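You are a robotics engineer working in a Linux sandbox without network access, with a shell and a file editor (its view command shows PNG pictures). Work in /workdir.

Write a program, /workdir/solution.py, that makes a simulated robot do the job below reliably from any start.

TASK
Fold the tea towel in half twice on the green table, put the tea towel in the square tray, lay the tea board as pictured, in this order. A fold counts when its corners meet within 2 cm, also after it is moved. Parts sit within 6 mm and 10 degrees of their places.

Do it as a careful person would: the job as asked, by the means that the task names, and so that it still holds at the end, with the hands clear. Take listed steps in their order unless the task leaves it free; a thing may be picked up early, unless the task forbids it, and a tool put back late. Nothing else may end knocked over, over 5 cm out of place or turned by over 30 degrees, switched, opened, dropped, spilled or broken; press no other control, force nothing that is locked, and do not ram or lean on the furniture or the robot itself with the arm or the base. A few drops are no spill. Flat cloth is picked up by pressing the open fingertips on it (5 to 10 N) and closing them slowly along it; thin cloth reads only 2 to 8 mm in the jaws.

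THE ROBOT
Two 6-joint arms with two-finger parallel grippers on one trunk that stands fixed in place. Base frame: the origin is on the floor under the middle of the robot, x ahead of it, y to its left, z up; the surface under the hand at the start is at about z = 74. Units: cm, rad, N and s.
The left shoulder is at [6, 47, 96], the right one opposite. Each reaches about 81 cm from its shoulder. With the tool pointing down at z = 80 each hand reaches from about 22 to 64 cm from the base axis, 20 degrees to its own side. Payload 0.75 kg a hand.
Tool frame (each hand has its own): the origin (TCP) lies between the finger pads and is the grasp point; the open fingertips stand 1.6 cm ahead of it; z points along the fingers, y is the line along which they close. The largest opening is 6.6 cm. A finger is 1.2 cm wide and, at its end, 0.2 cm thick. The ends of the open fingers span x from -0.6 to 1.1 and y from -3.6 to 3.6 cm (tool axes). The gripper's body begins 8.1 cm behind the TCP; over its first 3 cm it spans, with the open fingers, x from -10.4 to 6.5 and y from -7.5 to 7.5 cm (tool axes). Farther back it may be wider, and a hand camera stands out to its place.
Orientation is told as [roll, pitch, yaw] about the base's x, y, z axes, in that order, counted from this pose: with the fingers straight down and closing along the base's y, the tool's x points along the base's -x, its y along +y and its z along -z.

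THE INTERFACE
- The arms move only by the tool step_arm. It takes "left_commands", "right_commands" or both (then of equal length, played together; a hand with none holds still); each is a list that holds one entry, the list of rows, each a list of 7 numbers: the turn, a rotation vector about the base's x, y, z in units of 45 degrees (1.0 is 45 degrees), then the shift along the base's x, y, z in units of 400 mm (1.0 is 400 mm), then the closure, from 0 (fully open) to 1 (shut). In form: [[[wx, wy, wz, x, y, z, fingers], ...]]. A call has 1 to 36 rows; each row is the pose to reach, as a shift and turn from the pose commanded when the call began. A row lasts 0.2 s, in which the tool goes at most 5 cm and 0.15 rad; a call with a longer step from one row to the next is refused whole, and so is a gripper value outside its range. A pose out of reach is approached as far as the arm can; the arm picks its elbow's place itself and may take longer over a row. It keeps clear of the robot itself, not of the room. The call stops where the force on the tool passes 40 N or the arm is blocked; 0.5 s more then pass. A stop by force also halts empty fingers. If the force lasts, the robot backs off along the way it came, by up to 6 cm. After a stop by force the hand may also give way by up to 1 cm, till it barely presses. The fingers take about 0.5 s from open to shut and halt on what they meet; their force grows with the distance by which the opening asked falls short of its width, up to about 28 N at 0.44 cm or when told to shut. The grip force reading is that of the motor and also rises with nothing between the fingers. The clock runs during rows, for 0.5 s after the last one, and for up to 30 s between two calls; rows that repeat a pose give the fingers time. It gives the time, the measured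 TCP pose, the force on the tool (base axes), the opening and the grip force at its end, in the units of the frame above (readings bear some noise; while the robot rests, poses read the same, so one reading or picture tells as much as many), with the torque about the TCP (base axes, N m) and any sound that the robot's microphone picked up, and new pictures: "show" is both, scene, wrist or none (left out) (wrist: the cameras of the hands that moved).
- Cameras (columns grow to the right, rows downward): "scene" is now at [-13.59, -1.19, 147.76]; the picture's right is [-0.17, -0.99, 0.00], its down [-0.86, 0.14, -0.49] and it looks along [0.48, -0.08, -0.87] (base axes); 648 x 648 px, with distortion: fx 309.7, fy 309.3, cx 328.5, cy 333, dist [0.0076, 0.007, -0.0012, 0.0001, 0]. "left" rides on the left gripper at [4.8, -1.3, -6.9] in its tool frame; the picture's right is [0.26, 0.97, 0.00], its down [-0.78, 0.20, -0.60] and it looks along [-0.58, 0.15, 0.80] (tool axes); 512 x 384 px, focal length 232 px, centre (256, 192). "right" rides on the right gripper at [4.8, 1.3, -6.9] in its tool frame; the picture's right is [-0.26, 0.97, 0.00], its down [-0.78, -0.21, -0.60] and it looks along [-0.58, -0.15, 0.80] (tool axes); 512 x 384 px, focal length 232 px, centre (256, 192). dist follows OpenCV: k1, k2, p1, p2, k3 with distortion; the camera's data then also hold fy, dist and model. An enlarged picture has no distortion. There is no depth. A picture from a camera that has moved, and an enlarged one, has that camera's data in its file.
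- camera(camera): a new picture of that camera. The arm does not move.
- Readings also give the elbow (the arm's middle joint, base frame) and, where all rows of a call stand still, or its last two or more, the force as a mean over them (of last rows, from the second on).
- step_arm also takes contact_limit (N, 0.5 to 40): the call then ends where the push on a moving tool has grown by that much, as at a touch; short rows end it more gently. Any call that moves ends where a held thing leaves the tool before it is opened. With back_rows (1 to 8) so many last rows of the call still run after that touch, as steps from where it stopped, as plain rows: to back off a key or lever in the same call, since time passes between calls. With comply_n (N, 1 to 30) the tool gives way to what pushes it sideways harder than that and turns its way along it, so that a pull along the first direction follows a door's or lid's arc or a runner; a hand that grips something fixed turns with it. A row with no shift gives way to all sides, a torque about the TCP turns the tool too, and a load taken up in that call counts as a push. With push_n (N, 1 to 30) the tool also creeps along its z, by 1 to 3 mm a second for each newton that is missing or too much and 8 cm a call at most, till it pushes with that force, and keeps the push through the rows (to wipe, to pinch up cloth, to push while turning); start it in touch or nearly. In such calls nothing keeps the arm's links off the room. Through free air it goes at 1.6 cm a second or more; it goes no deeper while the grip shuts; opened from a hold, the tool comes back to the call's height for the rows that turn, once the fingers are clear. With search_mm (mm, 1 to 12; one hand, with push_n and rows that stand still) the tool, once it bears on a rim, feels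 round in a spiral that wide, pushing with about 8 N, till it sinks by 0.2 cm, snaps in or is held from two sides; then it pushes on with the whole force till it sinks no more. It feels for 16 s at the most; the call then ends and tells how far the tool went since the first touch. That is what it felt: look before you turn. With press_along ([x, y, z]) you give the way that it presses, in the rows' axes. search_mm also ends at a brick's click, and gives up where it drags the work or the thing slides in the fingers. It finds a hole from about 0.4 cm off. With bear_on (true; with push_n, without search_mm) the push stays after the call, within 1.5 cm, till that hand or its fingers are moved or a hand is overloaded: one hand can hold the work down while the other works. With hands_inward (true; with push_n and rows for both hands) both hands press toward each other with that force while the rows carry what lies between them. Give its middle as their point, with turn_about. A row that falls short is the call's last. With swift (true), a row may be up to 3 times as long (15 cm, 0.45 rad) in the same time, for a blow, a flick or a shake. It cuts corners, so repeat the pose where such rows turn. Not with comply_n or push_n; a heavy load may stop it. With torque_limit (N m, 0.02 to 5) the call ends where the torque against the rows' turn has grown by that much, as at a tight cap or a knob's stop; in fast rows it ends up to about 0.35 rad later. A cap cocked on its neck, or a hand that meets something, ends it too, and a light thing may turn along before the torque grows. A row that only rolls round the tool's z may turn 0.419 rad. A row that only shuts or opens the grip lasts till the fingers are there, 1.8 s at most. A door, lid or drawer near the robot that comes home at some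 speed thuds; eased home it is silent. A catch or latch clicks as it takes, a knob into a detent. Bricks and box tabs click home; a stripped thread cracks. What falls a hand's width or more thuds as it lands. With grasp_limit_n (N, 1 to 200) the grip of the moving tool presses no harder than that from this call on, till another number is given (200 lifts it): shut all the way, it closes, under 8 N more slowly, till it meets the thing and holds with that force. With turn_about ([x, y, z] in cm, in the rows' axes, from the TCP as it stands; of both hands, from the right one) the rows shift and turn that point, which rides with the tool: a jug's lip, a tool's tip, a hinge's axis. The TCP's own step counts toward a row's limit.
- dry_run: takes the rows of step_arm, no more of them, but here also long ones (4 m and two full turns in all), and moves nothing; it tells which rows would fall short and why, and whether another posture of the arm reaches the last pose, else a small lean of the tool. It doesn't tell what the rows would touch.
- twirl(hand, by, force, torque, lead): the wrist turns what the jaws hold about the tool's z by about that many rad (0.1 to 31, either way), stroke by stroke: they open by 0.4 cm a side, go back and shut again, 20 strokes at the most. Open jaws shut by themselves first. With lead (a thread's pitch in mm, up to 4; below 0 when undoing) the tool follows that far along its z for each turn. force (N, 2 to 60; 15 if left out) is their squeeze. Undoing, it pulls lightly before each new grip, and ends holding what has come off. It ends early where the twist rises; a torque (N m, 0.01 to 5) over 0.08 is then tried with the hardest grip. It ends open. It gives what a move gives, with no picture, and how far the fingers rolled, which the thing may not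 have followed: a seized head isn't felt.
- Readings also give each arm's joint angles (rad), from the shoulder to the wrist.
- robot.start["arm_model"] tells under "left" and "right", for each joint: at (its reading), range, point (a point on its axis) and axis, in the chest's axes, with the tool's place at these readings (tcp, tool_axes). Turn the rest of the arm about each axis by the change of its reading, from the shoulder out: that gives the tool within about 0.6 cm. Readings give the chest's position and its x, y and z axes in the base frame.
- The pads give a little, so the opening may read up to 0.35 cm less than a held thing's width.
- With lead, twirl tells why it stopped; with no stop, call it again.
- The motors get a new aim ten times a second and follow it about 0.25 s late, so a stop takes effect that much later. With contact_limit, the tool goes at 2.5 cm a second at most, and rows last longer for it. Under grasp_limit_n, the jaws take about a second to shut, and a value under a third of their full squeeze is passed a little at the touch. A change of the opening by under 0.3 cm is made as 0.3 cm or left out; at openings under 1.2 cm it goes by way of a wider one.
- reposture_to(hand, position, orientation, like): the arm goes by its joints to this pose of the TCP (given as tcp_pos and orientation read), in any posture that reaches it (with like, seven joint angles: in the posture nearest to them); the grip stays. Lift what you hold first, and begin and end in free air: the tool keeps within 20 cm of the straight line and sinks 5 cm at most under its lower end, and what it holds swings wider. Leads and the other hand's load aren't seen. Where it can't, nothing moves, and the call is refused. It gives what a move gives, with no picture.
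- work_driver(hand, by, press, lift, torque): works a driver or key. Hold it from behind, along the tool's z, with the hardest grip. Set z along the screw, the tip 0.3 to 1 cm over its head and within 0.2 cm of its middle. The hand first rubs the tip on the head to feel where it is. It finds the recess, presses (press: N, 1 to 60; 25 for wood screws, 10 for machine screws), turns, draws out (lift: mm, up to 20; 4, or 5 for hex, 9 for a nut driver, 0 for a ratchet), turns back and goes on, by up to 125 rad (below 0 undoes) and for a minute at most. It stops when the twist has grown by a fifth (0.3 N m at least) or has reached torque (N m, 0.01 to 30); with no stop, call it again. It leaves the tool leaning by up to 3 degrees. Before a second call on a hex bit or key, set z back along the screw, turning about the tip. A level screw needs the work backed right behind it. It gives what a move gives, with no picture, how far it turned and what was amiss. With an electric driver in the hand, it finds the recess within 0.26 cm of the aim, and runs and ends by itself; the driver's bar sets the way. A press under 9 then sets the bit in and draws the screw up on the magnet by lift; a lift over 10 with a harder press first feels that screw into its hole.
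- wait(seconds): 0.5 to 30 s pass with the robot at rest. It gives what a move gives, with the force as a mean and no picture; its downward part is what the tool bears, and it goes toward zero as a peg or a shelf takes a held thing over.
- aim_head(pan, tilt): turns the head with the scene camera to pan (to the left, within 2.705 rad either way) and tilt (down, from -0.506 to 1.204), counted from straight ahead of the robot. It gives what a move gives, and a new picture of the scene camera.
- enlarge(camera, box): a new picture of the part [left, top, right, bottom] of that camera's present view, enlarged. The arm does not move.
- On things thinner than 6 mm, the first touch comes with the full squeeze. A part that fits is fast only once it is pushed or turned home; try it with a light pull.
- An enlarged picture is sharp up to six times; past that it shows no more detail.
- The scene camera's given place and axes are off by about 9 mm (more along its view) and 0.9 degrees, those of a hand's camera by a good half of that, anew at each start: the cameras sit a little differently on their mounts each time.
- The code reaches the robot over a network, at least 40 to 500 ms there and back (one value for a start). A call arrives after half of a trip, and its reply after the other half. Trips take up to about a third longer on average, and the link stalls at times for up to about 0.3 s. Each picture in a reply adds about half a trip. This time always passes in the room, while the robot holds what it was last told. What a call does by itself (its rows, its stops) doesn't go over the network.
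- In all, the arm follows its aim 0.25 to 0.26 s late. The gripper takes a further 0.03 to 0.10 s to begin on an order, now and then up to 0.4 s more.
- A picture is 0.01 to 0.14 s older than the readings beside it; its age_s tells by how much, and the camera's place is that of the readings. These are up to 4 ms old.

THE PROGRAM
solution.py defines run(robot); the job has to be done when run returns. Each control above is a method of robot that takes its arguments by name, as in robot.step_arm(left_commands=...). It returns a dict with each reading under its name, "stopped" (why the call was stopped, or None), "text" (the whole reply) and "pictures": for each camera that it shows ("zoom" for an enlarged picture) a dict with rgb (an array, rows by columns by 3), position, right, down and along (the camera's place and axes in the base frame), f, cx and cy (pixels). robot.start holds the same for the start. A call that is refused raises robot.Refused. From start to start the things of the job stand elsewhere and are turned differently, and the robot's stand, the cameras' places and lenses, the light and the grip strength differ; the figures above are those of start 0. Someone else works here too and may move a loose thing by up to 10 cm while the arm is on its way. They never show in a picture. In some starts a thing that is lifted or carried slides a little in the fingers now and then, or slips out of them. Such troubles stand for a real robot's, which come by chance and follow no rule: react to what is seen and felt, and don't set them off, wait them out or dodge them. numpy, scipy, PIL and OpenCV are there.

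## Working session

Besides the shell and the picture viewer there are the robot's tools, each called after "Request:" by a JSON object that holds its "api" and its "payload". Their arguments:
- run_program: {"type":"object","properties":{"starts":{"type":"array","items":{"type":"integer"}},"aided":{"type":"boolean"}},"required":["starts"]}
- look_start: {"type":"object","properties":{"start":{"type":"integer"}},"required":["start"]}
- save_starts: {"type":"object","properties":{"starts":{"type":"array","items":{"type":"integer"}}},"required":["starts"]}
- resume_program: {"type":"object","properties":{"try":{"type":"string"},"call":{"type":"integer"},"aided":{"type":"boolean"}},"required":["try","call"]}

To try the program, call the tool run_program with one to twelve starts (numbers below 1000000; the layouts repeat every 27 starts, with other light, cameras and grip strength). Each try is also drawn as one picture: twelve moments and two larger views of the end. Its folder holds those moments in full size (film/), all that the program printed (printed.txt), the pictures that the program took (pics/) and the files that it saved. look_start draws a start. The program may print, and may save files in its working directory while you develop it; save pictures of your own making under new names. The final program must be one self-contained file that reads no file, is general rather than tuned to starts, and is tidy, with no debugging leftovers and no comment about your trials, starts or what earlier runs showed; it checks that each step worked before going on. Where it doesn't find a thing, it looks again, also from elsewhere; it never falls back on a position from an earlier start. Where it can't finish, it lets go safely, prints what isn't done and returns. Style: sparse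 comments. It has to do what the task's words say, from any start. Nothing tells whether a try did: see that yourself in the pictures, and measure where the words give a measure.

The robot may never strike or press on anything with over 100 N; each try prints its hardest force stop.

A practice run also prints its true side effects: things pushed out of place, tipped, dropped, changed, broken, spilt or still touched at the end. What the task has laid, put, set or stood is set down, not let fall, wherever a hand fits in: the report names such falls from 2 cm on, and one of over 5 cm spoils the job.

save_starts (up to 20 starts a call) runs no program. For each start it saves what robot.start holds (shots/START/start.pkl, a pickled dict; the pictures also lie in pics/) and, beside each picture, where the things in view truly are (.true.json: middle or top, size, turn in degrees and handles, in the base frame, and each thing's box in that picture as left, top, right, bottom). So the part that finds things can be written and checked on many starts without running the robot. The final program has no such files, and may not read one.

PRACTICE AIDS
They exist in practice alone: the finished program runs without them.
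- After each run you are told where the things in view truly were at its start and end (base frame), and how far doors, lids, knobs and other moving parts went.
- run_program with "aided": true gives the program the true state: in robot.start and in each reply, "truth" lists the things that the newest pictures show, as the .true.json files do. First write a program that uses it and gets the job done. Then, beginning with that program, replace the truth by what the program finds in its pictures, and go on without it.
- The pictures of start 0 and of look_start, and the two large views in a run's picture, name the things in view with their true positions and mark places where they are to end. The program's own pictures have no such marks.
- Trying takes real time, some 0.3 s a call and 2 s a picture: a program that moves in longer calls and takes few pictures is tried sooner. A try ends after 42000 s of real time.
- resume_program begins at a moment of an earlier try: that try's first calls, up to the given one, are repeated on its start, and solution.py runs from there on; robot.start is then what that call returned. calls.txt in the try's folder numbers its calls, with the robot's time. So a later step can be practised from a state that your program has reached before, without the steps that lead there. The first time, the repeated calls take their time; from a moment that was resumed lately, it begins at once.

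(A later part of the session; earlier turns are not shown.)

Request:
{"api": "run_program", "payload": {"starts": [21,3,14,17,12,7,2,8,18,4,9,0], "aided": true}}

```text
start 21: the program ran to its end; ended at 483 s after 302 calls; force stops 0; side effects: none; picture: runs/071_start21/film.png
truly, at the start (base frame, cm): tea towel middle [49.3, -3.1, 75.6], its own corners [[38.1, 1.9, 76.2], [45.6, -5.1, 74.1], [58.8, -11.0, 74.1], [56.5, 8.2, 74.1]], 40% lying open; green table top [58.8, 25.0, 74.0], turned 90.0 degrees; basket top [60.7, 35.9, 74.5], turned -96.0 degrees; bamboo tea board middle [42.6, -31.4, 75.1], turned -89.0 degrees; cup stand middle [38.8, 14.8, 74.6], turned 118.0 degrees; celadon cup middle [29.0, 26.9, 76.0], turned -70.0 degrees; cup stand middle [36.3, 39.1, 74.6], turned -18.0 degrees; celadon cup middle [52.4, 16.1, 76.0], turned 98.0 degrees; cup stand middle [42.5, 23.9, 74.6], turned 107.0 degrees; celadon cup middle [35.8, 3.0, 76.0], turned 75.0 degrees; small clay pot middle [70.4, -36.2, 76.8], turned -6.0 degrees; steel infuser middle [49.1, -15.0, 75.8], turned 46.0 degrees; clay lid middle [66.9, -12.7, 75.5], turned -85.0 degrees; square tray middle [60.7, 35.9, 75.5], turned -96.0 degrees; thumb nut middle [35.8, 48.0, 74.5], turned -90.0 degrees; thumb nut middle [30.8, 48.0, 74.5], turned -90.0 degrees
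truly, at the end (base frame, cm): tea towel middle [37.9, 7.8, 74.5], its own corners [[30.3, 11.7, 74.5], [29.9, 14.7, 74.3], [32.0, 16.0, 74.2], [31.4, 12.7, 74.6]], 28% lying open; green table top [58.8, 25.0, 74.0], turned 90.0 degrees; basket top [60.7, 35.9, 74.5], turned -96.0 degrees; bamboo tea board middle [42.6, -31.4, 75.1], turned -89.0 degrees; cup stand middle [36.8, 29.5, 74.6], turned 128.0 degrees; celadon cup middle [29.0, 26.9, 76.0], turned -70.0 degrees; cup stand middle [36.3, 39.1, 74.6], turned -18.0 degrees; celadon cup middle [52.4, 16.1, 76.0], turned 98.0 degrees; cup stand middle [42.5, 23.9, 74.6], turned 107.0 degrees; celadon cup middle [32.2, 19.4, 76.0], turned 85.0 degrees; small clay pot middle [70.4, -36.2, 76.8], turned -6.0 degrees; steel infuser middle [62.3, -40.8, 75.8], turned 17.0 degrees; clay lid middle [66.9, -12.7, 75.5], turned -85.0 degrees; thumb nut middle [30.8, 48.0, 74.5], turned -90.0 degrees; thumb nut middle [35.8, 48.0, 74.5], turned -90.0 degrees; thumb nut middle [30.8, 53.0, 74.5], turned -90.0 degrees
flat after 6 t 247.9 [27.7, 28.1, 28.3, 28.4, 39.3, 40.3]
fold1 right near T-A [0.5 0.7 0.1] far U-B [0.6 0.1 0.1] top 1.4
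trial 0 [0.67, 0.62]
trial 1 [0.56, 0.32]
trial 2 [0.63, 0.24]
trial 3 [0.45, 0.41]
fold2 4.6 T(-0.5,1.1,z0.6) A(0.6,2.1,z0.5) B(1.0,-0.9,z0.3) U(-1.1,-2.2,z0.2) top 2.9

start 3: the program ran to its end; ended at 489 s after 309 calls; force stops 0; side effects: none; picture: runs/071_start3/film.png
truly, at the start (base frame, cm): tea towel middle [49.8, 0.8, 75.6], its own corners [[45.0, 6.6, 74.3], [45.0, -2.9, 74.1], [57.5, -6.3, 74.1], [60.0, 10.5, 74.1]], 34% lying open; green table top [58.8, 25.0, 74.0], turned 90.0 degrees; basket top [67.7, 32.2, 74.5], turned -72.0 degrees; bamboo tea board middle [43.8, -33.5, 75.1], turned -90.0 degrees; cup stand middle [40.7, 36.2, 74.6], turned -63.0 degrees; celadon cup middle [40.3, 26.6, 76.0], turned -166.0 degrees; cup stand middle [36.9, 13.0, 74.6], turned 34.0 degrees; celadon cup middle [53.2, 11.0, 76.0], turned 4.0 degrees; cup stand middle [38.0, -13.0, 74.6], turned 94.0 degrees; celadon cup middle [30.2, 22.6, 76.0], turned -152.0 degrees; small clay pot middle [72.4, -39.3, 76.8], turned 57.0 degrees; steel infuser middle [47.2, -12.2, 75.8], turned 70.0 degrees; clay lid middle [65.3, -21.0, 75.5], turned -42.0 degrees
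truly, at the end (base frame, cm): tea towel middle [38.6, -1.3, 74.8], its own corners [[33.5, 5.1, 74.9], [30.0, 4.6, 74.1], [33.8, 7.4, 74.5], [33.7, 5.1, 75.1]], 27% lying open; green table top [58.8, 25.0, 74.0], turned 90.0 degrees; basket top [67.7, 32.2, 74.5], turned -72.0 degrees; bamboo tea board middle [43.8, -33.5, 75.1], turned -90.0 degrees; cup stand middle [40.7, 36.2, 74.6], turned -63.0 degrees; celadon cup middle [40.3, 26.6, 76.0], turned -166.0 degrees; cup stand middle [33.3, 30.5, 74.6], turned 33.0 degrees; celadon cup middle [48.0, 30.3, 76.0], turned 44.0 degrees; cup stand middle [63.6, -39.9, 74.6], turned 53.0 degrees; celadon cup middle [30.2, 22.6, 76.0], turned -152.0 degrees; small clay pot middle [72.4, -39.3, 76.8], turned 57.0 degrees; steel infuser middle [51.1, 23.3, 75.8], turned 40.0 degrees; clay lid middle [65.3, -21.0, 75.5], turned -42.0 degrees; thumb nut middle [30.8, 48.0, 74.5], turned -90.0 degrees; thumb nut middle [35.8, 48.0, 74.5], turned -90.0 degrees; thumb nut middle [30.8, 53.0, 74.5], turned -90.0 degrees
flat after 4 t 230.4 [27.7, 27.8, 27.8, 28.3, 38.9, 40.1]
squared True [27.8, 28.0, 28.2, 28.4, 39.1, 40.4]
fold1 right near T-A [-0.1  0.6  0.3] far U-B [ 0.1 -0.2  0.1] top 1.3
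trial 1 [0.86, 0.74]
trial 2 [0.38, 0.36]
trial 3 [0.38, 0.31]
trial 0 [0.86, 0.27]
fold2 4.7 T(-1.0,0.5,z1.1) A(-0.8,0.5,z0.9) B(2.8,1.0,z0.1) U(-1.0,-1.9,z0.5) top 3.8

start 14: the program ran to its end; ended at 451 s after 264 calls; force stops 0; side effects: none; picture: runs/071_start14/film.png
truly, at the start (base frame, cm): tea towel middle [50.2, -4.2, 75.9], its own corners [[45.4, 4.7, 74.1], [46.4, -7.1, 74.1], [57.8, -11.8, 74.1], [59.2, 6.2, 74.1]], 34% lying open; green table top [58.8, 25.0, 74.0], turned 90.0 degrees; basket top [56.6, 32.5, 74.5], turned -88.0 degrees; bamboo tea board middle [43.8, -33.5, 75.1], turned -90.0 degrees; cup stand middle [32.3, 32.2, 74.6], turned -50.0 degrees; celadon cup middle [33.9, 41.7, 76.0], turned 36.0 degrees; cup stand middle [35.4, 7.7, 74.6], turned -57.0 degrees; celadon cup middle [41.1, 33.1, 76.0], turned -87.0 degrees; cup stand middle [28.7, 20.9, 74.6], turned -93.0 degrees; celadon cup middle [50.2, 12.7, 76.0], turned 129.0 degrees; small clay pot middle [72.6, -35.0, 76.8], turned 148.0 degrees; steel infuser middle [64.6, 11.3, 75.8], turned 162.0 degrees; clay lid middle [51.5, -14.4, 75.5], turned 83.0 degrees; square tray middle [56.6, 32.5, 75.5], turned -88.0 degrees; thumb nut middle [35.8, 48.0, 74.5], turned -90.0 degrees; circuit board middle [43.8, 50.5, 75.0], turned -90.0 degrees
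truly, at the end (base frame, cm): tea towel middle [37.6, -0.4, 74.5], its own corners [[27.2, 1.3, 74.1], [29.4, 4.9, 74.7], [30.8, 6.3, 74.1], [29.7, 2.6, 74.6]], 29% lying open; green table top [58.8, 25.0, 74.0], turned 90.0 degrees; basket top [56.6, 32.5, 74.5], turned -88.0 degrees; bamboo tea board middle [43.8, -33.5, 75.1], turned -90.0 degrees; cup stand middle [32.3, 32.2, 74.6], turned -50.0 degrees; celadon cup middle [33.9, 41.7, 76.0], turned 36.0 degrees; cup stand middle [36.3, 23.8, 74.6], turned -47.0 degrees; celadon cup middle [41.1, 33.1, 76.0], turned -87.0 degrees; cup stand middle [28.7, 20.9, 74.6], turned -93.0 degrees; celadon cup middle [41.4, 40.5, 76.0], turned 129.0 degrees; small clay pot middle [72.6, -35.0, 76.8], turned 148.0 degrees; steel infuser middle [64.6, 11.3, 75.8], turned 162.0 degrees; clay lid middle [63.6, -40.7, 75.5], turned 53.0 degrees; thumb nut middle [30.8, 48.0, 74.5], turned -90.0 degrees; thumb nut middle [35.8, 48.0, 74.5], turned -90.0 degrees; thumb nut middle [30.8, 53.0, 74.5], turned -90.0 degrees
flat after 3 t 191.8 [27.6, 27.8, 27.9, 28.5, 39.2, 39.9]
fold1 right near T-A [0.4 0.6 0.1] far U-B [0.4 0.5 0.5] top 1.4
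trial 2 [0.77, 0.65]
trial 3 [0.85, 0.31]
trial 0 [0.83, 0.74]
trial 1 [0.88, 0.68]
fold2 6.2 T(-0.4,1.2,z0.6) A(2.1,2.5,z0.1) B(-0.1,-1.1,z0.7) U(-1.5,-2.5,z0.1) top 2.1

start 17: the program ran to its end; ended at 526 s after 346 calls; force stops 0; side effects: none; picture: runs/071_start17/film.png
truly, at the start (base frame, cm): tea towel middle [52.8, -2.7, 75.9], its own corners [[49.1, 4.6, 74.7], [49.1, -5.5, 74.1], [62.0, -9.1, 74.1], [63.1, 1.0, 74.6]], 31% lying open; green table top [58.8, 25.0, 74.0], turned 90.0 degrees; basket top [59.7, 20.8, 74.5], turned 176.0 degrees; bamboo tea board middle [43.8, -33.5, 75.1], turned -90.0 degrees; cup stand middle [43.0, 33.2, 74.6], turned -96.0 degrees; celadon cup middle [35.0, 27.8, 76.0], turned 96.0 degrees; cup stand middle [29.9, 15.7, 74.6], turned 92.0 degrees; celadon cup middle [29.2, -2.4, 76.0], turned -111.0 degrees; cup stand middle [37.9, 16.0, 74.6], turned 162.0 degrees; celadon cup middle [40.4, 7.9, 76.0], turned 95.0 degrees; small clay pot middle [73.6, -36.6, 76.8], turned 90.0 degrees; steel infuser middle [64.0, -17.2, 75.8], turned -30.0 degrees; clay lid middle [40.0, -6.2, 75.5], turned -8.0 degrees; square tray middle [59.7, 20.8, 75.5], turned 176.0 degrees
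truly, at the end (base frame, cm): tea towel middle [42.3, -2.7, 74.2], its own corners [[59.4, 6.9, 74.1], [52.6, -19.5, 74.1], [25.3, -12.9, 74.8], [35.2, 9.0, 74.4]], 95% lying open; green table top [58.8, 25.0, 74.0], turned 90.0 degrees; basket top [60.3, 23.0, 74.5], turned 176.0 degrees; bamboo tea board middle [43.8, -33.5, 75.1], turned -90.0 degrees; cup stand middle [43.0, 33.2, 74.6], turned -96.0 degrees; celadon cup middle [35.0, 27.8, 76.0], turned 96.0 degrees; cup stand middle [29.9, 15.7, 74.6], turned 92.0 degrees; celadon cup middle [29.1, 23.3, 76.0], turned -71.0 degrees; cup stand middle [37.9, 16.0, 74.6], turned 162.0 degrees; celadon cup middle [35.4, 35.6, 76.0], turned 125.0 degrees; small clay pot middle [73.6, -36.6, 76.8], turned 90.0 degrees; steel infuser middle [64.0, -17.2, 75.8], turned -30.0 degrees; clay lid middle [44.1, 20.6, 75.5], turned -8.0 degrees; thumb nut middle [30.8, 48.0, 74.5], turned -90.0 degrees; thumb nut middle [35.8, 48.0, 74.5], turned -90.0 degrees; thumb nut middle [30.8, 53.0, 74.5], turned -90.0 degrees
enough

start 12: the program ran to its end; ended at 350 s after 233 calls; force stops 0; side effects: none; picture: runs/071_start12/film.png
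truly, at the start (base frame, cm): tea towel middle [51.9, -4.1, 75.9], its own corners [[40.7, 2.4, 74.1], [49.9, -7.0, 74.1], [60.7, -13.7, 74.1], [59.0, 7.4, 74.1]], 41% lying open; green table top [58.8, 20.0, 74.0], turned 90.0 degrees; basket top [60.7, 28.7, 74.5], turned -91.0 degrees; bamboo tea board middle [45.1, -38.1, 75.1], turned -93.0 degrees; cup stand middle [30.6, 36.6, 74.6], turned -101.0 degrees; celadon cup middle [43.6, 34.9, 76.0], turned -97.0 degrees; cup stand middle [42.5, 22.1, 74.6], turned 40.0 degrees; celadon cup middle [44.8, 10.2, 76.0], turned -109.0 degrees; cup stand middle [30.8, 19.5, 74.6], turned -65.0 degrees; celadon cup middle [34.9, 2.5, 76.0], turned -146.0 degrees; small clay pot middle [77.4, -43.5, 76.8], turned -147.0 degrees; steel infuser middle [60.8, -20.6, 75.8], turned 132.0 degrees; clay lid middle [47.4, -21.7, 75.5], turned -87.0 degrees; square tray middle [60.7, 28.7, 75.5], turned -91.0 degrees; thumb nut middle [35.8, 43.0, 74.5], turned -90.0 degrees; thumb nut middle [30.8, 43.0, 74.5], turned -90.0 degrees
truly, at the end (base frame, cm): tea towel middle [42.5, 0.8, 74.2], its own corners [[33.5, 14.9, 74.1], [34.5, -13.0, 74.1], [56.3, -13.7, 74.1], [56.3, 14.9, 74.1]], 87% lying open; green table top [58.8, 20.0, 74.0], turned 90.0 degrees; basket top [60.7, 28.7, 74.5], turned -91.0 degrees; bamboo tea board middle [45.1, -38.1, 75.1], turned -93.0 degrees; cup stand middle [30.6, 36.6, 74.6], turned -101.0 degrees; celadon cup middle [43.6, 34.9, 76.0], turned -97.0 degrees; cup stand middle [42.5, 22.1, 74.6], turned 40.0 degrees; celadon cup middle [29.3, 29.4, 76.0], turned -109.0 degrees; cup stand middle [30.8, 19.5, 74.6], turned -65.0 degrees; celadon cup middle [35.6, 26.2, 76.0], turned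 -126.0 degrees; small clay pot middle [77.4, -43.5, 76.8], turned -147.0 degrees; steel infuser middle [60.8, -20.6, 75.8], turned 132.0 degrees; clay lid middle [47.4, -21.7, 75.5], turned -87.0 degrees; thumb nut middle [30.8, 43.0, 74.5], turned -90.0 degrees; thumb nut middle [30.8, 48.0, 74.5], turned -90.0 degrees; thumb nut middle [35.8, 43.0, 74.5], turned -90.0 degrees
enough

start 7: the program ran to its end; ended at 456 s after 317 calls; force stops 0; side effects: none; picture: runs/071_start7/film.png
truly, at the start (base frame, cm): tea towel middle [46.6, -6.8, 75.8], its own corners [[40.7, 0.4, 74.1], [41.5, -9.3, 74.1], [55.8, -15.5, 74.1], [55.4, 3.5, 74.1]], 34% lying open; green table top [53.8, 20.0, 74.0], turned 90.0 degrees; basket top [52.6, 26.5, 74.5], turned -90.0 degrees; bamboo tea board middle [37.1, -31.2, 75.1], turned -3.0 degrees; cup stand middle [27.8, 21.9, 74.6], turned 163.0 degrees; celadon cup middle [32.1, 34.9, 76.0], turned -74.0 degrees; cup stand middle [33.3, -6.7, 74.6], turned -144.0 degrees; celadon cup middle [54.4, 7.4, 76.0], turned 84.0 degrees; cup stand middle [25.6, 3.5, 74.6], turned 75.0 degrees; celadon cup middle [36.4, 8.7, 76.0], turned 90.0 degrees; small clay pot middle [74.1, -36.3, 76.8], turned -171.0 degrees; steel infuser middle [59.9, -40.0, 75.8], turned -9.0 degrees; clay lid middle [63.9, -26.7, 75.5], turned 17.0 degrees; square tray middle [52.6, 26.5, 75.5], turned -90.0 degrees; thumb nut middle [30.8, 43.0, 74.5], turned -90.0 degrees
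truly, at the end (base frame, cm): tea towel middle [43.3, 0.5, 74.3], its own corners [[55.6, 14.2, 74.1], [55.3, -12.5, 75.2], [42.2, -11.8, 74.4], [35.1, 15.1, 74.8]], 77% lying open; green table top [53.8, 20.0, 74.0], turned 90.0 degrees; basket top [52.5, 27.3, 74.5], turned -91.0 degrees; bamboo tea board middle [37.0, -31.7, 75.1], turned -3.0 degrees; cup stand middle [27.8, 21.9, 74.6], turned 163.0 degrees; celadon cup middle [32.1, 34.9, 76.0], turned -74.0 degrees; cup stand middle [52.9, -23.7, 74.6], turned -174.0 degrees; celadon cup middle [27.6, 29.1, 76.0], turned 24.0 degrees; cup stand middle [52.7, -32.0, 74.6], turned -34.0 degrees; celadon cup middle [36.6, 23.3, 76.0], turned 100.0 degrees; small clay pot middle [74.1, -36.3, 76.8], turned -171.0 degrees; steel infuser middle [59.9, -40.0, 75.8], turned -9.0 degrees; clay lid middle [63.9, -26.7, 75.5], turned 17.0 degrees; thumb nut middle [30.8, 43.0, 74.5], turned -90.0 degrees; thumb nut middle [30.8, 48.0, 74.5], turned -90.0 degrees; thumb nut middle [25.8, 43.0, 74.5], turned -90.0 degrees
enough

start 2: the program ran to its end; ended at 528 s after 317 calls; force stops 0; side effects: none; picture: runs/071_start2/film.png
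truly, at the start (base frame, cm): tea towel middle [52.6, -2.4, 76.0], its own corners [[41.3, 5.8, 74.8], [54.7, -3.3, 74.1], [62.6, -10.3, 74.2], [54.3, 6.4, 74.1]], 33% lying open; green table top [58.8, 25.0, 74.0], turned 90.0 degrees; basket top [55.7, 33.0, 74.5], turned -81.0 degrees; bamboo tea board middle [45.1, -33.5, 75.1], turned -91.0 degrees; cup stand middle [30.5, 36.7, 74.6], turned -94.0 degrees; celadon cup middle [47.8, 10.4, 76.0], turned -24.0 degrees; cup stand middle [36.9, -8.2, 74.6], turned -47.0 degrees; celadon cup middle [65.6, 14.3, 76.0], turned 52.0 degrees; cup stand middle [36.0, 23.2, 74.6], turned -150.0 degrees; celadon cup middle [33.5, 14.0, 76.0], turned 173.0 degrees; small clay pot middle [68.7, -35.1, 76.8], turned -85.0 degrees; steel infuser middle [52.9, -14.3, 75.8], turned 27.0 degrees; clay lid middle [64.7, -16.0, 75.5], turned -56.0 degrees; square tray middle [55.7, 33.0, 75.5], turned -81.0 degrees
truly, at the end (base frame, cm): tea towel middle [36.0, 0.4, 74.5], its own corners [[28.8, 4.7, 74.5], [29.2, 8.4, 74.2], [30.6, 9.4, 74.1], [30.1, 5.7, 74.6]], 28% lying open; green table top [58.8, 25.0, 74.0], turned 90.0 degrees; basket top [55.7, 33.0, 74.5], turned -81.0 degrees; bamboo tea board middle [45.1, -33.5, 75.1], turned -91.0 degrees; cup stand middle [30.5, 36.7, 74.6], turned -94.0 degrees; celadon cup middle [38.5, 38.9, 76.0], turned 6.0 degrees; cup stand middle [39.8, 31.0, 74.6], turned 33.0 degrees; celadon cup middle [65.6, 14.3, 76.0], turned 52.0 degrees; cup stand middle [36.0, 23.2, 74.6], turned -150.0 degrees; celadon cup middle [29.2, 27.7, 76.0], turned -177.0 degrees; small clay pot middle [68.7, -35.1, 76.8], turned -85.0 degrees; steel infuser middle [52.9, -19.4, 75.8], turned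 28.0 degrees; clay lid middle [64.7, -16.0, 75.5], turned -56.0 degrees; thumb nut middle [30.8, 48.0, 74.5], turned -90.0 degrees; thumb nut middle [35.8, 48.0, 74.5], turned -90.0 degrees; thumb nut middle [30.8, 53.0, 74.5], turned -90.0 degrees
flat after 6 t 266.9 [27.7, 28.1, 28.2, 28.5, 38.7, 40.9]
fold1 right near T-A [0.6 0.6 0.2] far U-B [0.6 1.1 0. ] top 2.0
trial 3 [0.84, 0.36]
trial 0 [0.84, 0.56]
trial 1 [0.32, 0.32]
trial 2 [0.48, 0.6]
fold2 5.0 T(-0.4,1.3,z0.6) A(0.9,2.3,z0.5) B(0.5,-1.4,z0.2) U(-0.9,-2.4,z0.1) top 3.1

start 8: the program ran to its end; ended at 546 s after 325 calls; force stops 0; side effects: none; picture: runs/071_start8/film.png
truly, at the start (base frame, cm): tea towel middle [51.6, -11.9, 75.8], its own corners [[45.7, -4.6, 74.1], [46.5, -14.3, 74.1], [60.8, -20.5, 74.1], [60.4, -1.5, 74.1]], 34% lying open; green table top [58.8, 15.0, 74.0], turned 90.0 degrees; basket top [58.8, 22.0, 74.5], turned -87.0 degrees; bamboo tea board middle [41.2, -34.1, 75.1], turned 87.0 degrees; cup stand middle [33.0, 30.1, 74.6], turned -60.0 degrees; celadon cup middle [35.9, -12.5, 76.0], turned -170.0 degrees; cup stand middle [32.4, 7.4, 74.6], turned 8.0 degrees; celadon cup middle [51.9, 5.1, 76.0], turned 177.0 degrees; cup stand middle [41.4, 11.4, 74.6], turned 140.0 degrees; celadon cup middle [36.9, -3.7, 76.0], turned -172.0 degrees; small clay pot middle [65.7, -46.5, 76.8], turned 85.0 degrees; steel infuser middle [66.0, -24.3, 75.8], turned -85.0 degrees; clay lid middle [65.2, -31.8, 75.5], turned -98.0 degrees; square tray middle [58.8, 22.0, 75.5], turned -87.0 degrees; thumb nut middle [35.8, 38.0, 74.5], turned -90.0 degrees; thumb nut middle [30.8, 38.0, 74.5], turned -90.0 degrees
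truly, at the end (base frame, cm): tea towel middle [39.6, -3.1, 74.5], its own corners [[32.3, 2.7, 74.1], [32.8, 4.5, 74.4], [35.7, 5.6, 74.7], [33.7, 3.2, 74.5]], 29% lying open; green table top [58.8, 15.0, 74.0], turned 90.0 degrees; basket top [58.8, 22.0, 74.5], turned -87.0 degrees; bamboo tea board middle [41.2, -34.1, 75.1], turned 87.0 degrees; cup stand middle [33.0, 30.1, 74.6], turned -60.0 degrees; celadon cup middle [35.6, 16.9, 76.0], turned 160.0 degrees; cup stand middle [29.2, 21.7, 74.6], turned 19.0 degrees; celadon cup middle [49.5, -49.7, 76.0], turned -172.0 degrees; cup stand middle [41.4, 27.1, 74.6], turned 158.0 degrees; celadon cup middle [43.2, 19.3, 76.0], turned -152.0 degrees; small clay pot middle [65.7, -46.5, 76.8], turned 85.0 degrees; steel infuser middle [66.0, -24.3, 75.8], turned -85.0 degrees; clay lid middle [65.2, -31.8, 75.5], turned -98.0 degrees; thumb nut middle [30.8, 43.0, 74.5], turned -90.0 degrees; cell clamp middle [32.8, 49.2, 74.4], turned -90.0 degrees; thumb nut middle [35.8, 43.0, 74.5], turned -90.0 degrees
flat after 4 t 267.9 [27.7, 27.8, 28.2, 28.3, 39.3, 40.0]
squared True [27.5, 28.0, 28.2, 28.4, 38.7, 40.6]
fold1 right near T-A [-0.2  0.9  0.1] far U-B [-0.4  0.3  0.1] top 1.5
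trial 0 [0.69, 0.53]
trial 1 [0.36, 0.33]
trial 2 [0.4, 0.33]
trial 3 [0.4, 0.49]
fold2 4.5 T(-0.1,0.8,z0.5) A(1.3,1.3,z0.1) B(0.8,-0.5,z0.4) U(-2.1,-1.6,z0.7) top 2.0

start 18: the program ran to its end; ended at 290 s after 172 calls; force stops 0; side effects: none; picture: runs/071_start18/film.png
truly, at the start (base frame, cm): tea towel middle [51.6, -11.8, 75.8], its own corners [[45.7, -4.6, 74.1], [46.5, -14.3, 74.1], [60.8, -20.5, 74.1], [60.4, -1.5, 74.1]], 34% lying open; green table top [58.8, 15.0, 74.0], turned 90.0 degrees; basket top [57.6, 12.7, 74.5], turned -12.0 degrees; bamboo tea board middle [42.0, -42.1, 75.1], turned -96.0 degrees; cup stand middle [65.3, 30.9, 74.6], turned -176.0 degrees; celadon cup middle [42.6, 30.9, 76.0], turned 112.0 degrees; cup stand middle [31.2, 27.1, 74.6], turned 148.0 degrees; celadon cup middle [40.7, 22.6, 76.0], turned -88.0 degrees; cup stand middle [37.8, -2.5, 74.6], turned -138.0 degrees; celadon cup middle [32.9, 12.2, 76.0], turned 34.0 degrees; small clay pot middle [71.8, -43.8, 76.8], turned 179.0 degrees; steel infuser middle [47.1, -21.9, 75.8], turned 56.0 degrees; clay lid middle [56.7, -25.6, 75.5], turned -26.0 degrees; square tray middle [57.6, 12.7, 75.5], turned -12.0 degrees; thumb nut middle [35.8, 38.0, 74.5], turned -90.0 degrees; thumb nut middle [30.8, 38.0, 74.5], turned -90.0 degrees
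truly, at the end (base frame, cm): tea towel middle [45.6, -13.6, 74.1], its own corners [[31.0, 0.6, 74.2], [32.0, -27.4, 74.2], [60.0, -28.0, 74.1], [58.8, 0.4, 74.1]], 98% lying open; green table top [58.8, 15.0, 74.0], turned 90.0 degrees; basket top [57.6, 12.7, 74.5], turned -12.0 degrees; bamboo tea board middle [42.0, -42.1, 75.1], turned -96.0 degrees; cup stand middle [65.3, 30.9, 74.6], turned -176.0 degrees; celadon cup middle [42.6, 30.9, 76.0], turned 112.0 degrees; cup stand middle [31.2, 27.1, 74.6], turned 148.0 degrees; celadon cup middle [40.7, 22.6, 76.0], turned -88.0 degrees; cup stand middle [29.4, 19.2, 74.6], turned -97.0 degrees; celadon cup middle [32.9, 12.2, 76.0], turned 34.0 degrees; small clay pot middle [71.8, -43.8, 76.8], turned 179.0 degrees; steel infuser middle [61.9, -40.4, 75.8], turned 15.0 degrees; clay lid middle [61.3, -48.1, 75.5], turned -46.0 degrees; thumb nut middle [30.8, 43.0, 74.5], turned -90.0 degrees; cell clamp middle [32.8, 49.2, 74.4], turned -90.0 degrees; thumb nut middle [35.8, 43.0, 74.5], turned -90.0 degrees
flat after 6 t 284.0 [27.8, 28.0, 28.0, 28.4, 38.6, 40.7]
fold1 failed

start 4: the program ran to its end; ended at 608 s after 344 calls; force stops 0; side effects: none; picture: runs/071_start4/film.png
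truly, at the start (base frame, cm): tea towel middle [46.6, 3.1, 75.8], its own corners [[40.7, 10.4, 74.1], [41.5, 0.7, 74.1], [55.8, -5.5, 74.1], [55.4, 13.5, 74.1]], 34% lying open; green table top [53.8, 30.0, 74.0], turned 90.0 degrees; basket top [41.5, 38.1, 74.5], turned -85.0 degrees; bamboo tea board middle [40.7, -20.4, 75.1], turned 92.0 degrees; cup stand middle [22.6, 33.6, 74.6], turned 172.0 degrees; celadon cup middle [60.9, 22.3, 76.0], turned 113.0 degrees; cup stand middle [31.6, 6.0, 74.6], turned 159.0 degrees; celadon cup middle [52.8, 20.5, 76.0], turned -7.0 degrees; cup stand middle [29.8, 16.6, 74.6], turned -100.0 degrees; celadon cup middle [39.4, 17.8, 76.0], turned 163.0 degrees; small clay pot middle [72.2, -31.2, 76.8], turned 138.0 degrees; steel infuser middle [44.8, -39.0, 75.8], turned -159.0 degrees; clay lid middle [60.8, -14.1, 75.5], turned -99.0 degrees; square tray middle [41.5, 38.1, 75.5], turned -85.0 degrees; orange fuse middle [47.3, 55.5, 75.1], turned -90.0 degrees; circuit board middle [38.8, 55.5, 75.0], turned -90.0 degrees
truly, at the end (base frame, cm): tea towel middle [40.2, 8.1, 74.5], its own corners [[34.0, 13.4, 74.1], [36.9, 17.7, 74.1], [33.7, 16.4, 74.3], [31.5, 11.9, 74.1]], 30% lying open; green table top [53.8, 30.0, 74.0], turned 90.0 degrees; basket top [41.5, 38.1, 74.5], turned -85.0 degrees; bamboo tea board middle [40.7, -20.4, 75.1], turned 92.0 degrees; cup stand middle [22.6, 33.6, 74.6], turned 172.0 degrees; celadon cup middle [64.6, 44.4, 76.0], turned 93.0 degrees; cup stand middle [52.5, -35.1, 74.6], turned 119.0 degrees; celadon cup middle [57.6, 47.5, 76.0], turned 13.0 degrees; cup stand middle [58.5, 39.2, 74.6], turned -79.0 degrees; celadon cup middle [58.9, 30.8, 76.0], turned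 -177.0 degrees; small clay pot middle [72.2, -31.2, 76.8], turned 138.0 degrees; steel infuser middle [44.8, -39.0, 75.8], turned -159.0 degrees; clay lid middle [60.8, -14.1, 75.5], turned -99.0 degrees; thumb nut middle [30.8, 53.0, 74.5], turned -90.0 degrees; thumb nut middle [25.8, 53.0, 74.5], turned -90.0 degrees; thumb nut middle [30.8, 58.0, 74.5], turned -90.0 degrees
flat after 5 t 320.0 [27.6, 28.0, 28.1, 28.1, 38.3, 40.8]
squared True [27.6, 27.9, 28.2, 28.3, 38.5, 40.7]
fold1 left near T-A [1.  1.2 0. ] far U-B [ 1.1 -1.1  0.2] top 1.4
trial 3 [0.65, 0.36]
trial 0 [0.72, 0.4]
trial 1 [0.4, 0.29]
trial 2 [0.4, 0.4]
fold2 7.9 T(-2.9,-2.8,z0.1) A(0.3,-1.5,z0.3) B(2.5,2.9,z0.1) U(0.0,1.4,z0.1) top 2.2

start 9: the program ran to its end; ended at 575 s after 318 calls; force stops 0; side effects: none; picture: runs/071_start9/film.png
truly, at the start (base frame, cm): tea towel middle [46.0, -16.0, 75.7], its own corners [[43.0, -7.9, 74.1], [47.5, -15.6, 74.1], [53.1, -25.1, 74.1], [53.6, -7.2, 74.1]], 36% lying open; green table top [58.8, 15.0, 74.0], turned 90.0 degrees; basket top [60.2, 25.4, 74.5], turned -85.0 degrees; bamboo tea board middle [41.8, -40.0, 75.1], turned -96.0 degrees; cup stand middle [40.1, 16.9, 74.6], turned 83.0 degrees; celadon cup middle [29.1, 16.2, 76.0], turned 101.0 degrees; cup stand middle [30.1, -7.5, 74.6], turned 42.0 degrees; celadon cup middle [53.4, 4.2, 76.0], turned -99.0 degrees; cup stand middle [30.1, 3.7, 74.6], turned 94.0 degrees; celadon cup middle [42.0, 5.3, 76.0], turned -24.0 degrees; small clay pot middle [63.0, -43.7, 76.8], turned -92.0 degrees; steel infuser middle [67.1, -16.3, 75.8], turned 3.0 degrees; clay lid middle [65.7, -30.7, 75.5], turned -67.0 degrees; thumb nut middle [35.8, 38.0, 74.5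], turned -90.0 degrees; thumb nut middle [30.8, 38.0, 74.5], turned -90.0 degrees; square tray middle [60.2, 25.4, 75.5], turned -85.0 degrees
truly, at the end (base frame, cm): tea towel middle [38.0, -0.4, 74.4], its own corners [[32.1, 6.4, 74.3], [29.0, 5.0, 74.2], [31.0, 6.7, 74.2], [33.4, 7.0, 74.8]], 29% lying open; green table top [58.8, 15.0, 74.0], turned 90.0 degrees; basket top [60.2, 25.4, 74.5], turned -85.0 degrees; bamboo tea board middle [41.8, -40.0, 75.1], turned -96.0 degrees; cup stand middle [40.1, 16.9, 74.6], turned 83.0 degrees; celadon cup middle [29.1, 16.2, 76.0], turned 101.0 degrees; cup stand middle [42.4, 24.7, 74.6], turned 82.0 degrees; celadon cup middle [44.1, 32.8, 76.0], turned -19.0 degrees; cup stand middle [33.5, 22.8, 74.6], turned 85.0 degrees; celadon cup middle [36.8, 30.4, 76.0], turned -15.0 degrees; small clay pot middle [63.0, -43.7, 76.8], turned -92.0 degrees; steel infuser middle [67.1, -16.3, 75.8], turned 3.0 degrees; clay lid middle [65.7, -30.7, 75.5], turned -67.0 degrees; thumb nut middle [30.8, 43.0, 74.5], turned -90.0 degrees; thumb nut middle [35.8, 43.0, 74.5], turned -90.0 degrees; cell clamp middle [32.8, 49.2, 74.4], turned -90.0 degrees
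flat after 5 t 305.6 [27.8, 28.0, 28.3, 28.6, 39.6, 40.1]
fold1 right near T-A [0.2 1.6 0. ] far U-B [0.6 0.4 0.1] top 1.5
trial 0 [0.81, 0.53]
trial 1 [0.39, 0.76]
trial 2 [0.45, 0.39]
trial 3 [0.42, 0.42]
fold2 4.9 T(-2.0,-0.7,z0.8) A(-0.7,-0.1,z0.3) B(2.4,1.3,z0.2) U(0.4,-0.4,z0.2) top 2.1

start 0: the program ran to its end; ended at 605 s after 318 calls; force stops 0; side effects: none; picture: runs/071_start0/film.png
truly, at the start (base frame, cm): tea towel middle [51.6, -11.9, 75.8], its own corners [[45.7, -4.6, 74.1], [46.5, -14.3, 74.1], [60.8, -20.5, 74.1], [60.4, -1.5, 74.1]], 34% lying open; green table top [58.8, 15.0, 74.0], turned 90.0 degrees; basket top [58.9, 24.0, 74.5], turned -91.0 degrees; bamboo tea board middle [44.6, -37.8, 75.1], turned -85.0 degrees; cup stand middle [30.4, 26.9, 74.6], turned 100.0 degrees; celadon cup middle [38.9, 29.9, 76.0], turned -96.0 degrees; cup stand middle [38.1, 2.0, 74.6], turned 83.0 degrees; celadon cup middle [40.8, 17.5, 76.0], turned 118.0 degrees; cup stand middle [30.4, 16.2, 74.6], turned 74.0 degrees; celadon cup middle [39.6, -19.7, 76.0], turned 100.0 degrees; small clay pot middle [76.0, -44.0, 76.8], turned -60.0 degrees; steel infuser middle [50.8, -0.4, 75.8], turned 100.0 degrees; clay lid middle [65.2, -36.2, 75.5], turned -104.0 degrees; thumb nut middle [30.8, 38.0, 74.5], turned -90.0 degrees; thumb nut middle [35.8, 38.0, 74.5], turned -90.0 degrees; square tray middle [58.9, 24.0, 75.5], turned -91.0 degrees
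truly, at the end (base frame, cm): tea towel middle [38.1, -3.3, 74.5], its own corners [[32.2, 6.0, 74.7], [33.1, 6.1, 74.1], [35.4, 3.9, 74.5], [31.6, 1.0, 74.6]], 29% lying open; green table top [58.8, 15.0, 74.0], turned 90.0 degrees; basket top [58.9, 24.0, 74.5], turned -91.0 degrees; bamboo tea board middle [44.6, -37.8, 75.1], turned -85.0 degrees; cup stand middle [30.4, 26.9, 74.6], turned 100.0 degrees; celadon cup middle [38.9, 29.9, 76.0], turned -96.0 degrees; cup stand middle [64.1, -50.1, 74.6], turned 23.0 degrees; celadon cup middle [40.8, 17.5, 76.0], turned 118.0 degrees; cup stand middle [30.4, 16.2, 74.6], turned 74.0 degrees; celadon cup middle [29.1, -24.2, 76.0], turned 95.0 degrees; small clay pot middle [76.0, -44.0, 76.8], turned -60.0 degrees; steel infuser middle [44.0, 24.3, 75.8], turned 80.0 degrees; clay lid middle [65.2, -36.2, 75.5], turned -104.0 degrees; thumb nut middle [30.8, 43.0, 74.5], turned -90.0 degrees; cell clamp middle [32.8, 49.2, 74.4], turned -90.0 degrees; thumb nut middle [35.8, 43.0, 74.5], turned -90.0 degrees
flat after 6 t 302.6 [27.7, 28.2, 28.3, 28.6, 39.6, 40.2]
squared True [28.0, 28.2, 28.3, 28.3, 39.3, 40.5]
fold1 right near T-A [0.1 0.8 0. ] far U-B [-0.1  0.3  0.5] top 1.5
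trial 1 [0.49, 0.55]
trial 2 [0.39, 0.36]
trial 3 [0.39, 0.49]
trial 0 [0.62, 0.44]
fold2 5.3 T(-2.3,0.4,z0.5) A(1.5,3.2,z0.6) B(0.9,-1.8,z0.7) U(-0.0,-1.8,z0.1) top 3.0
```

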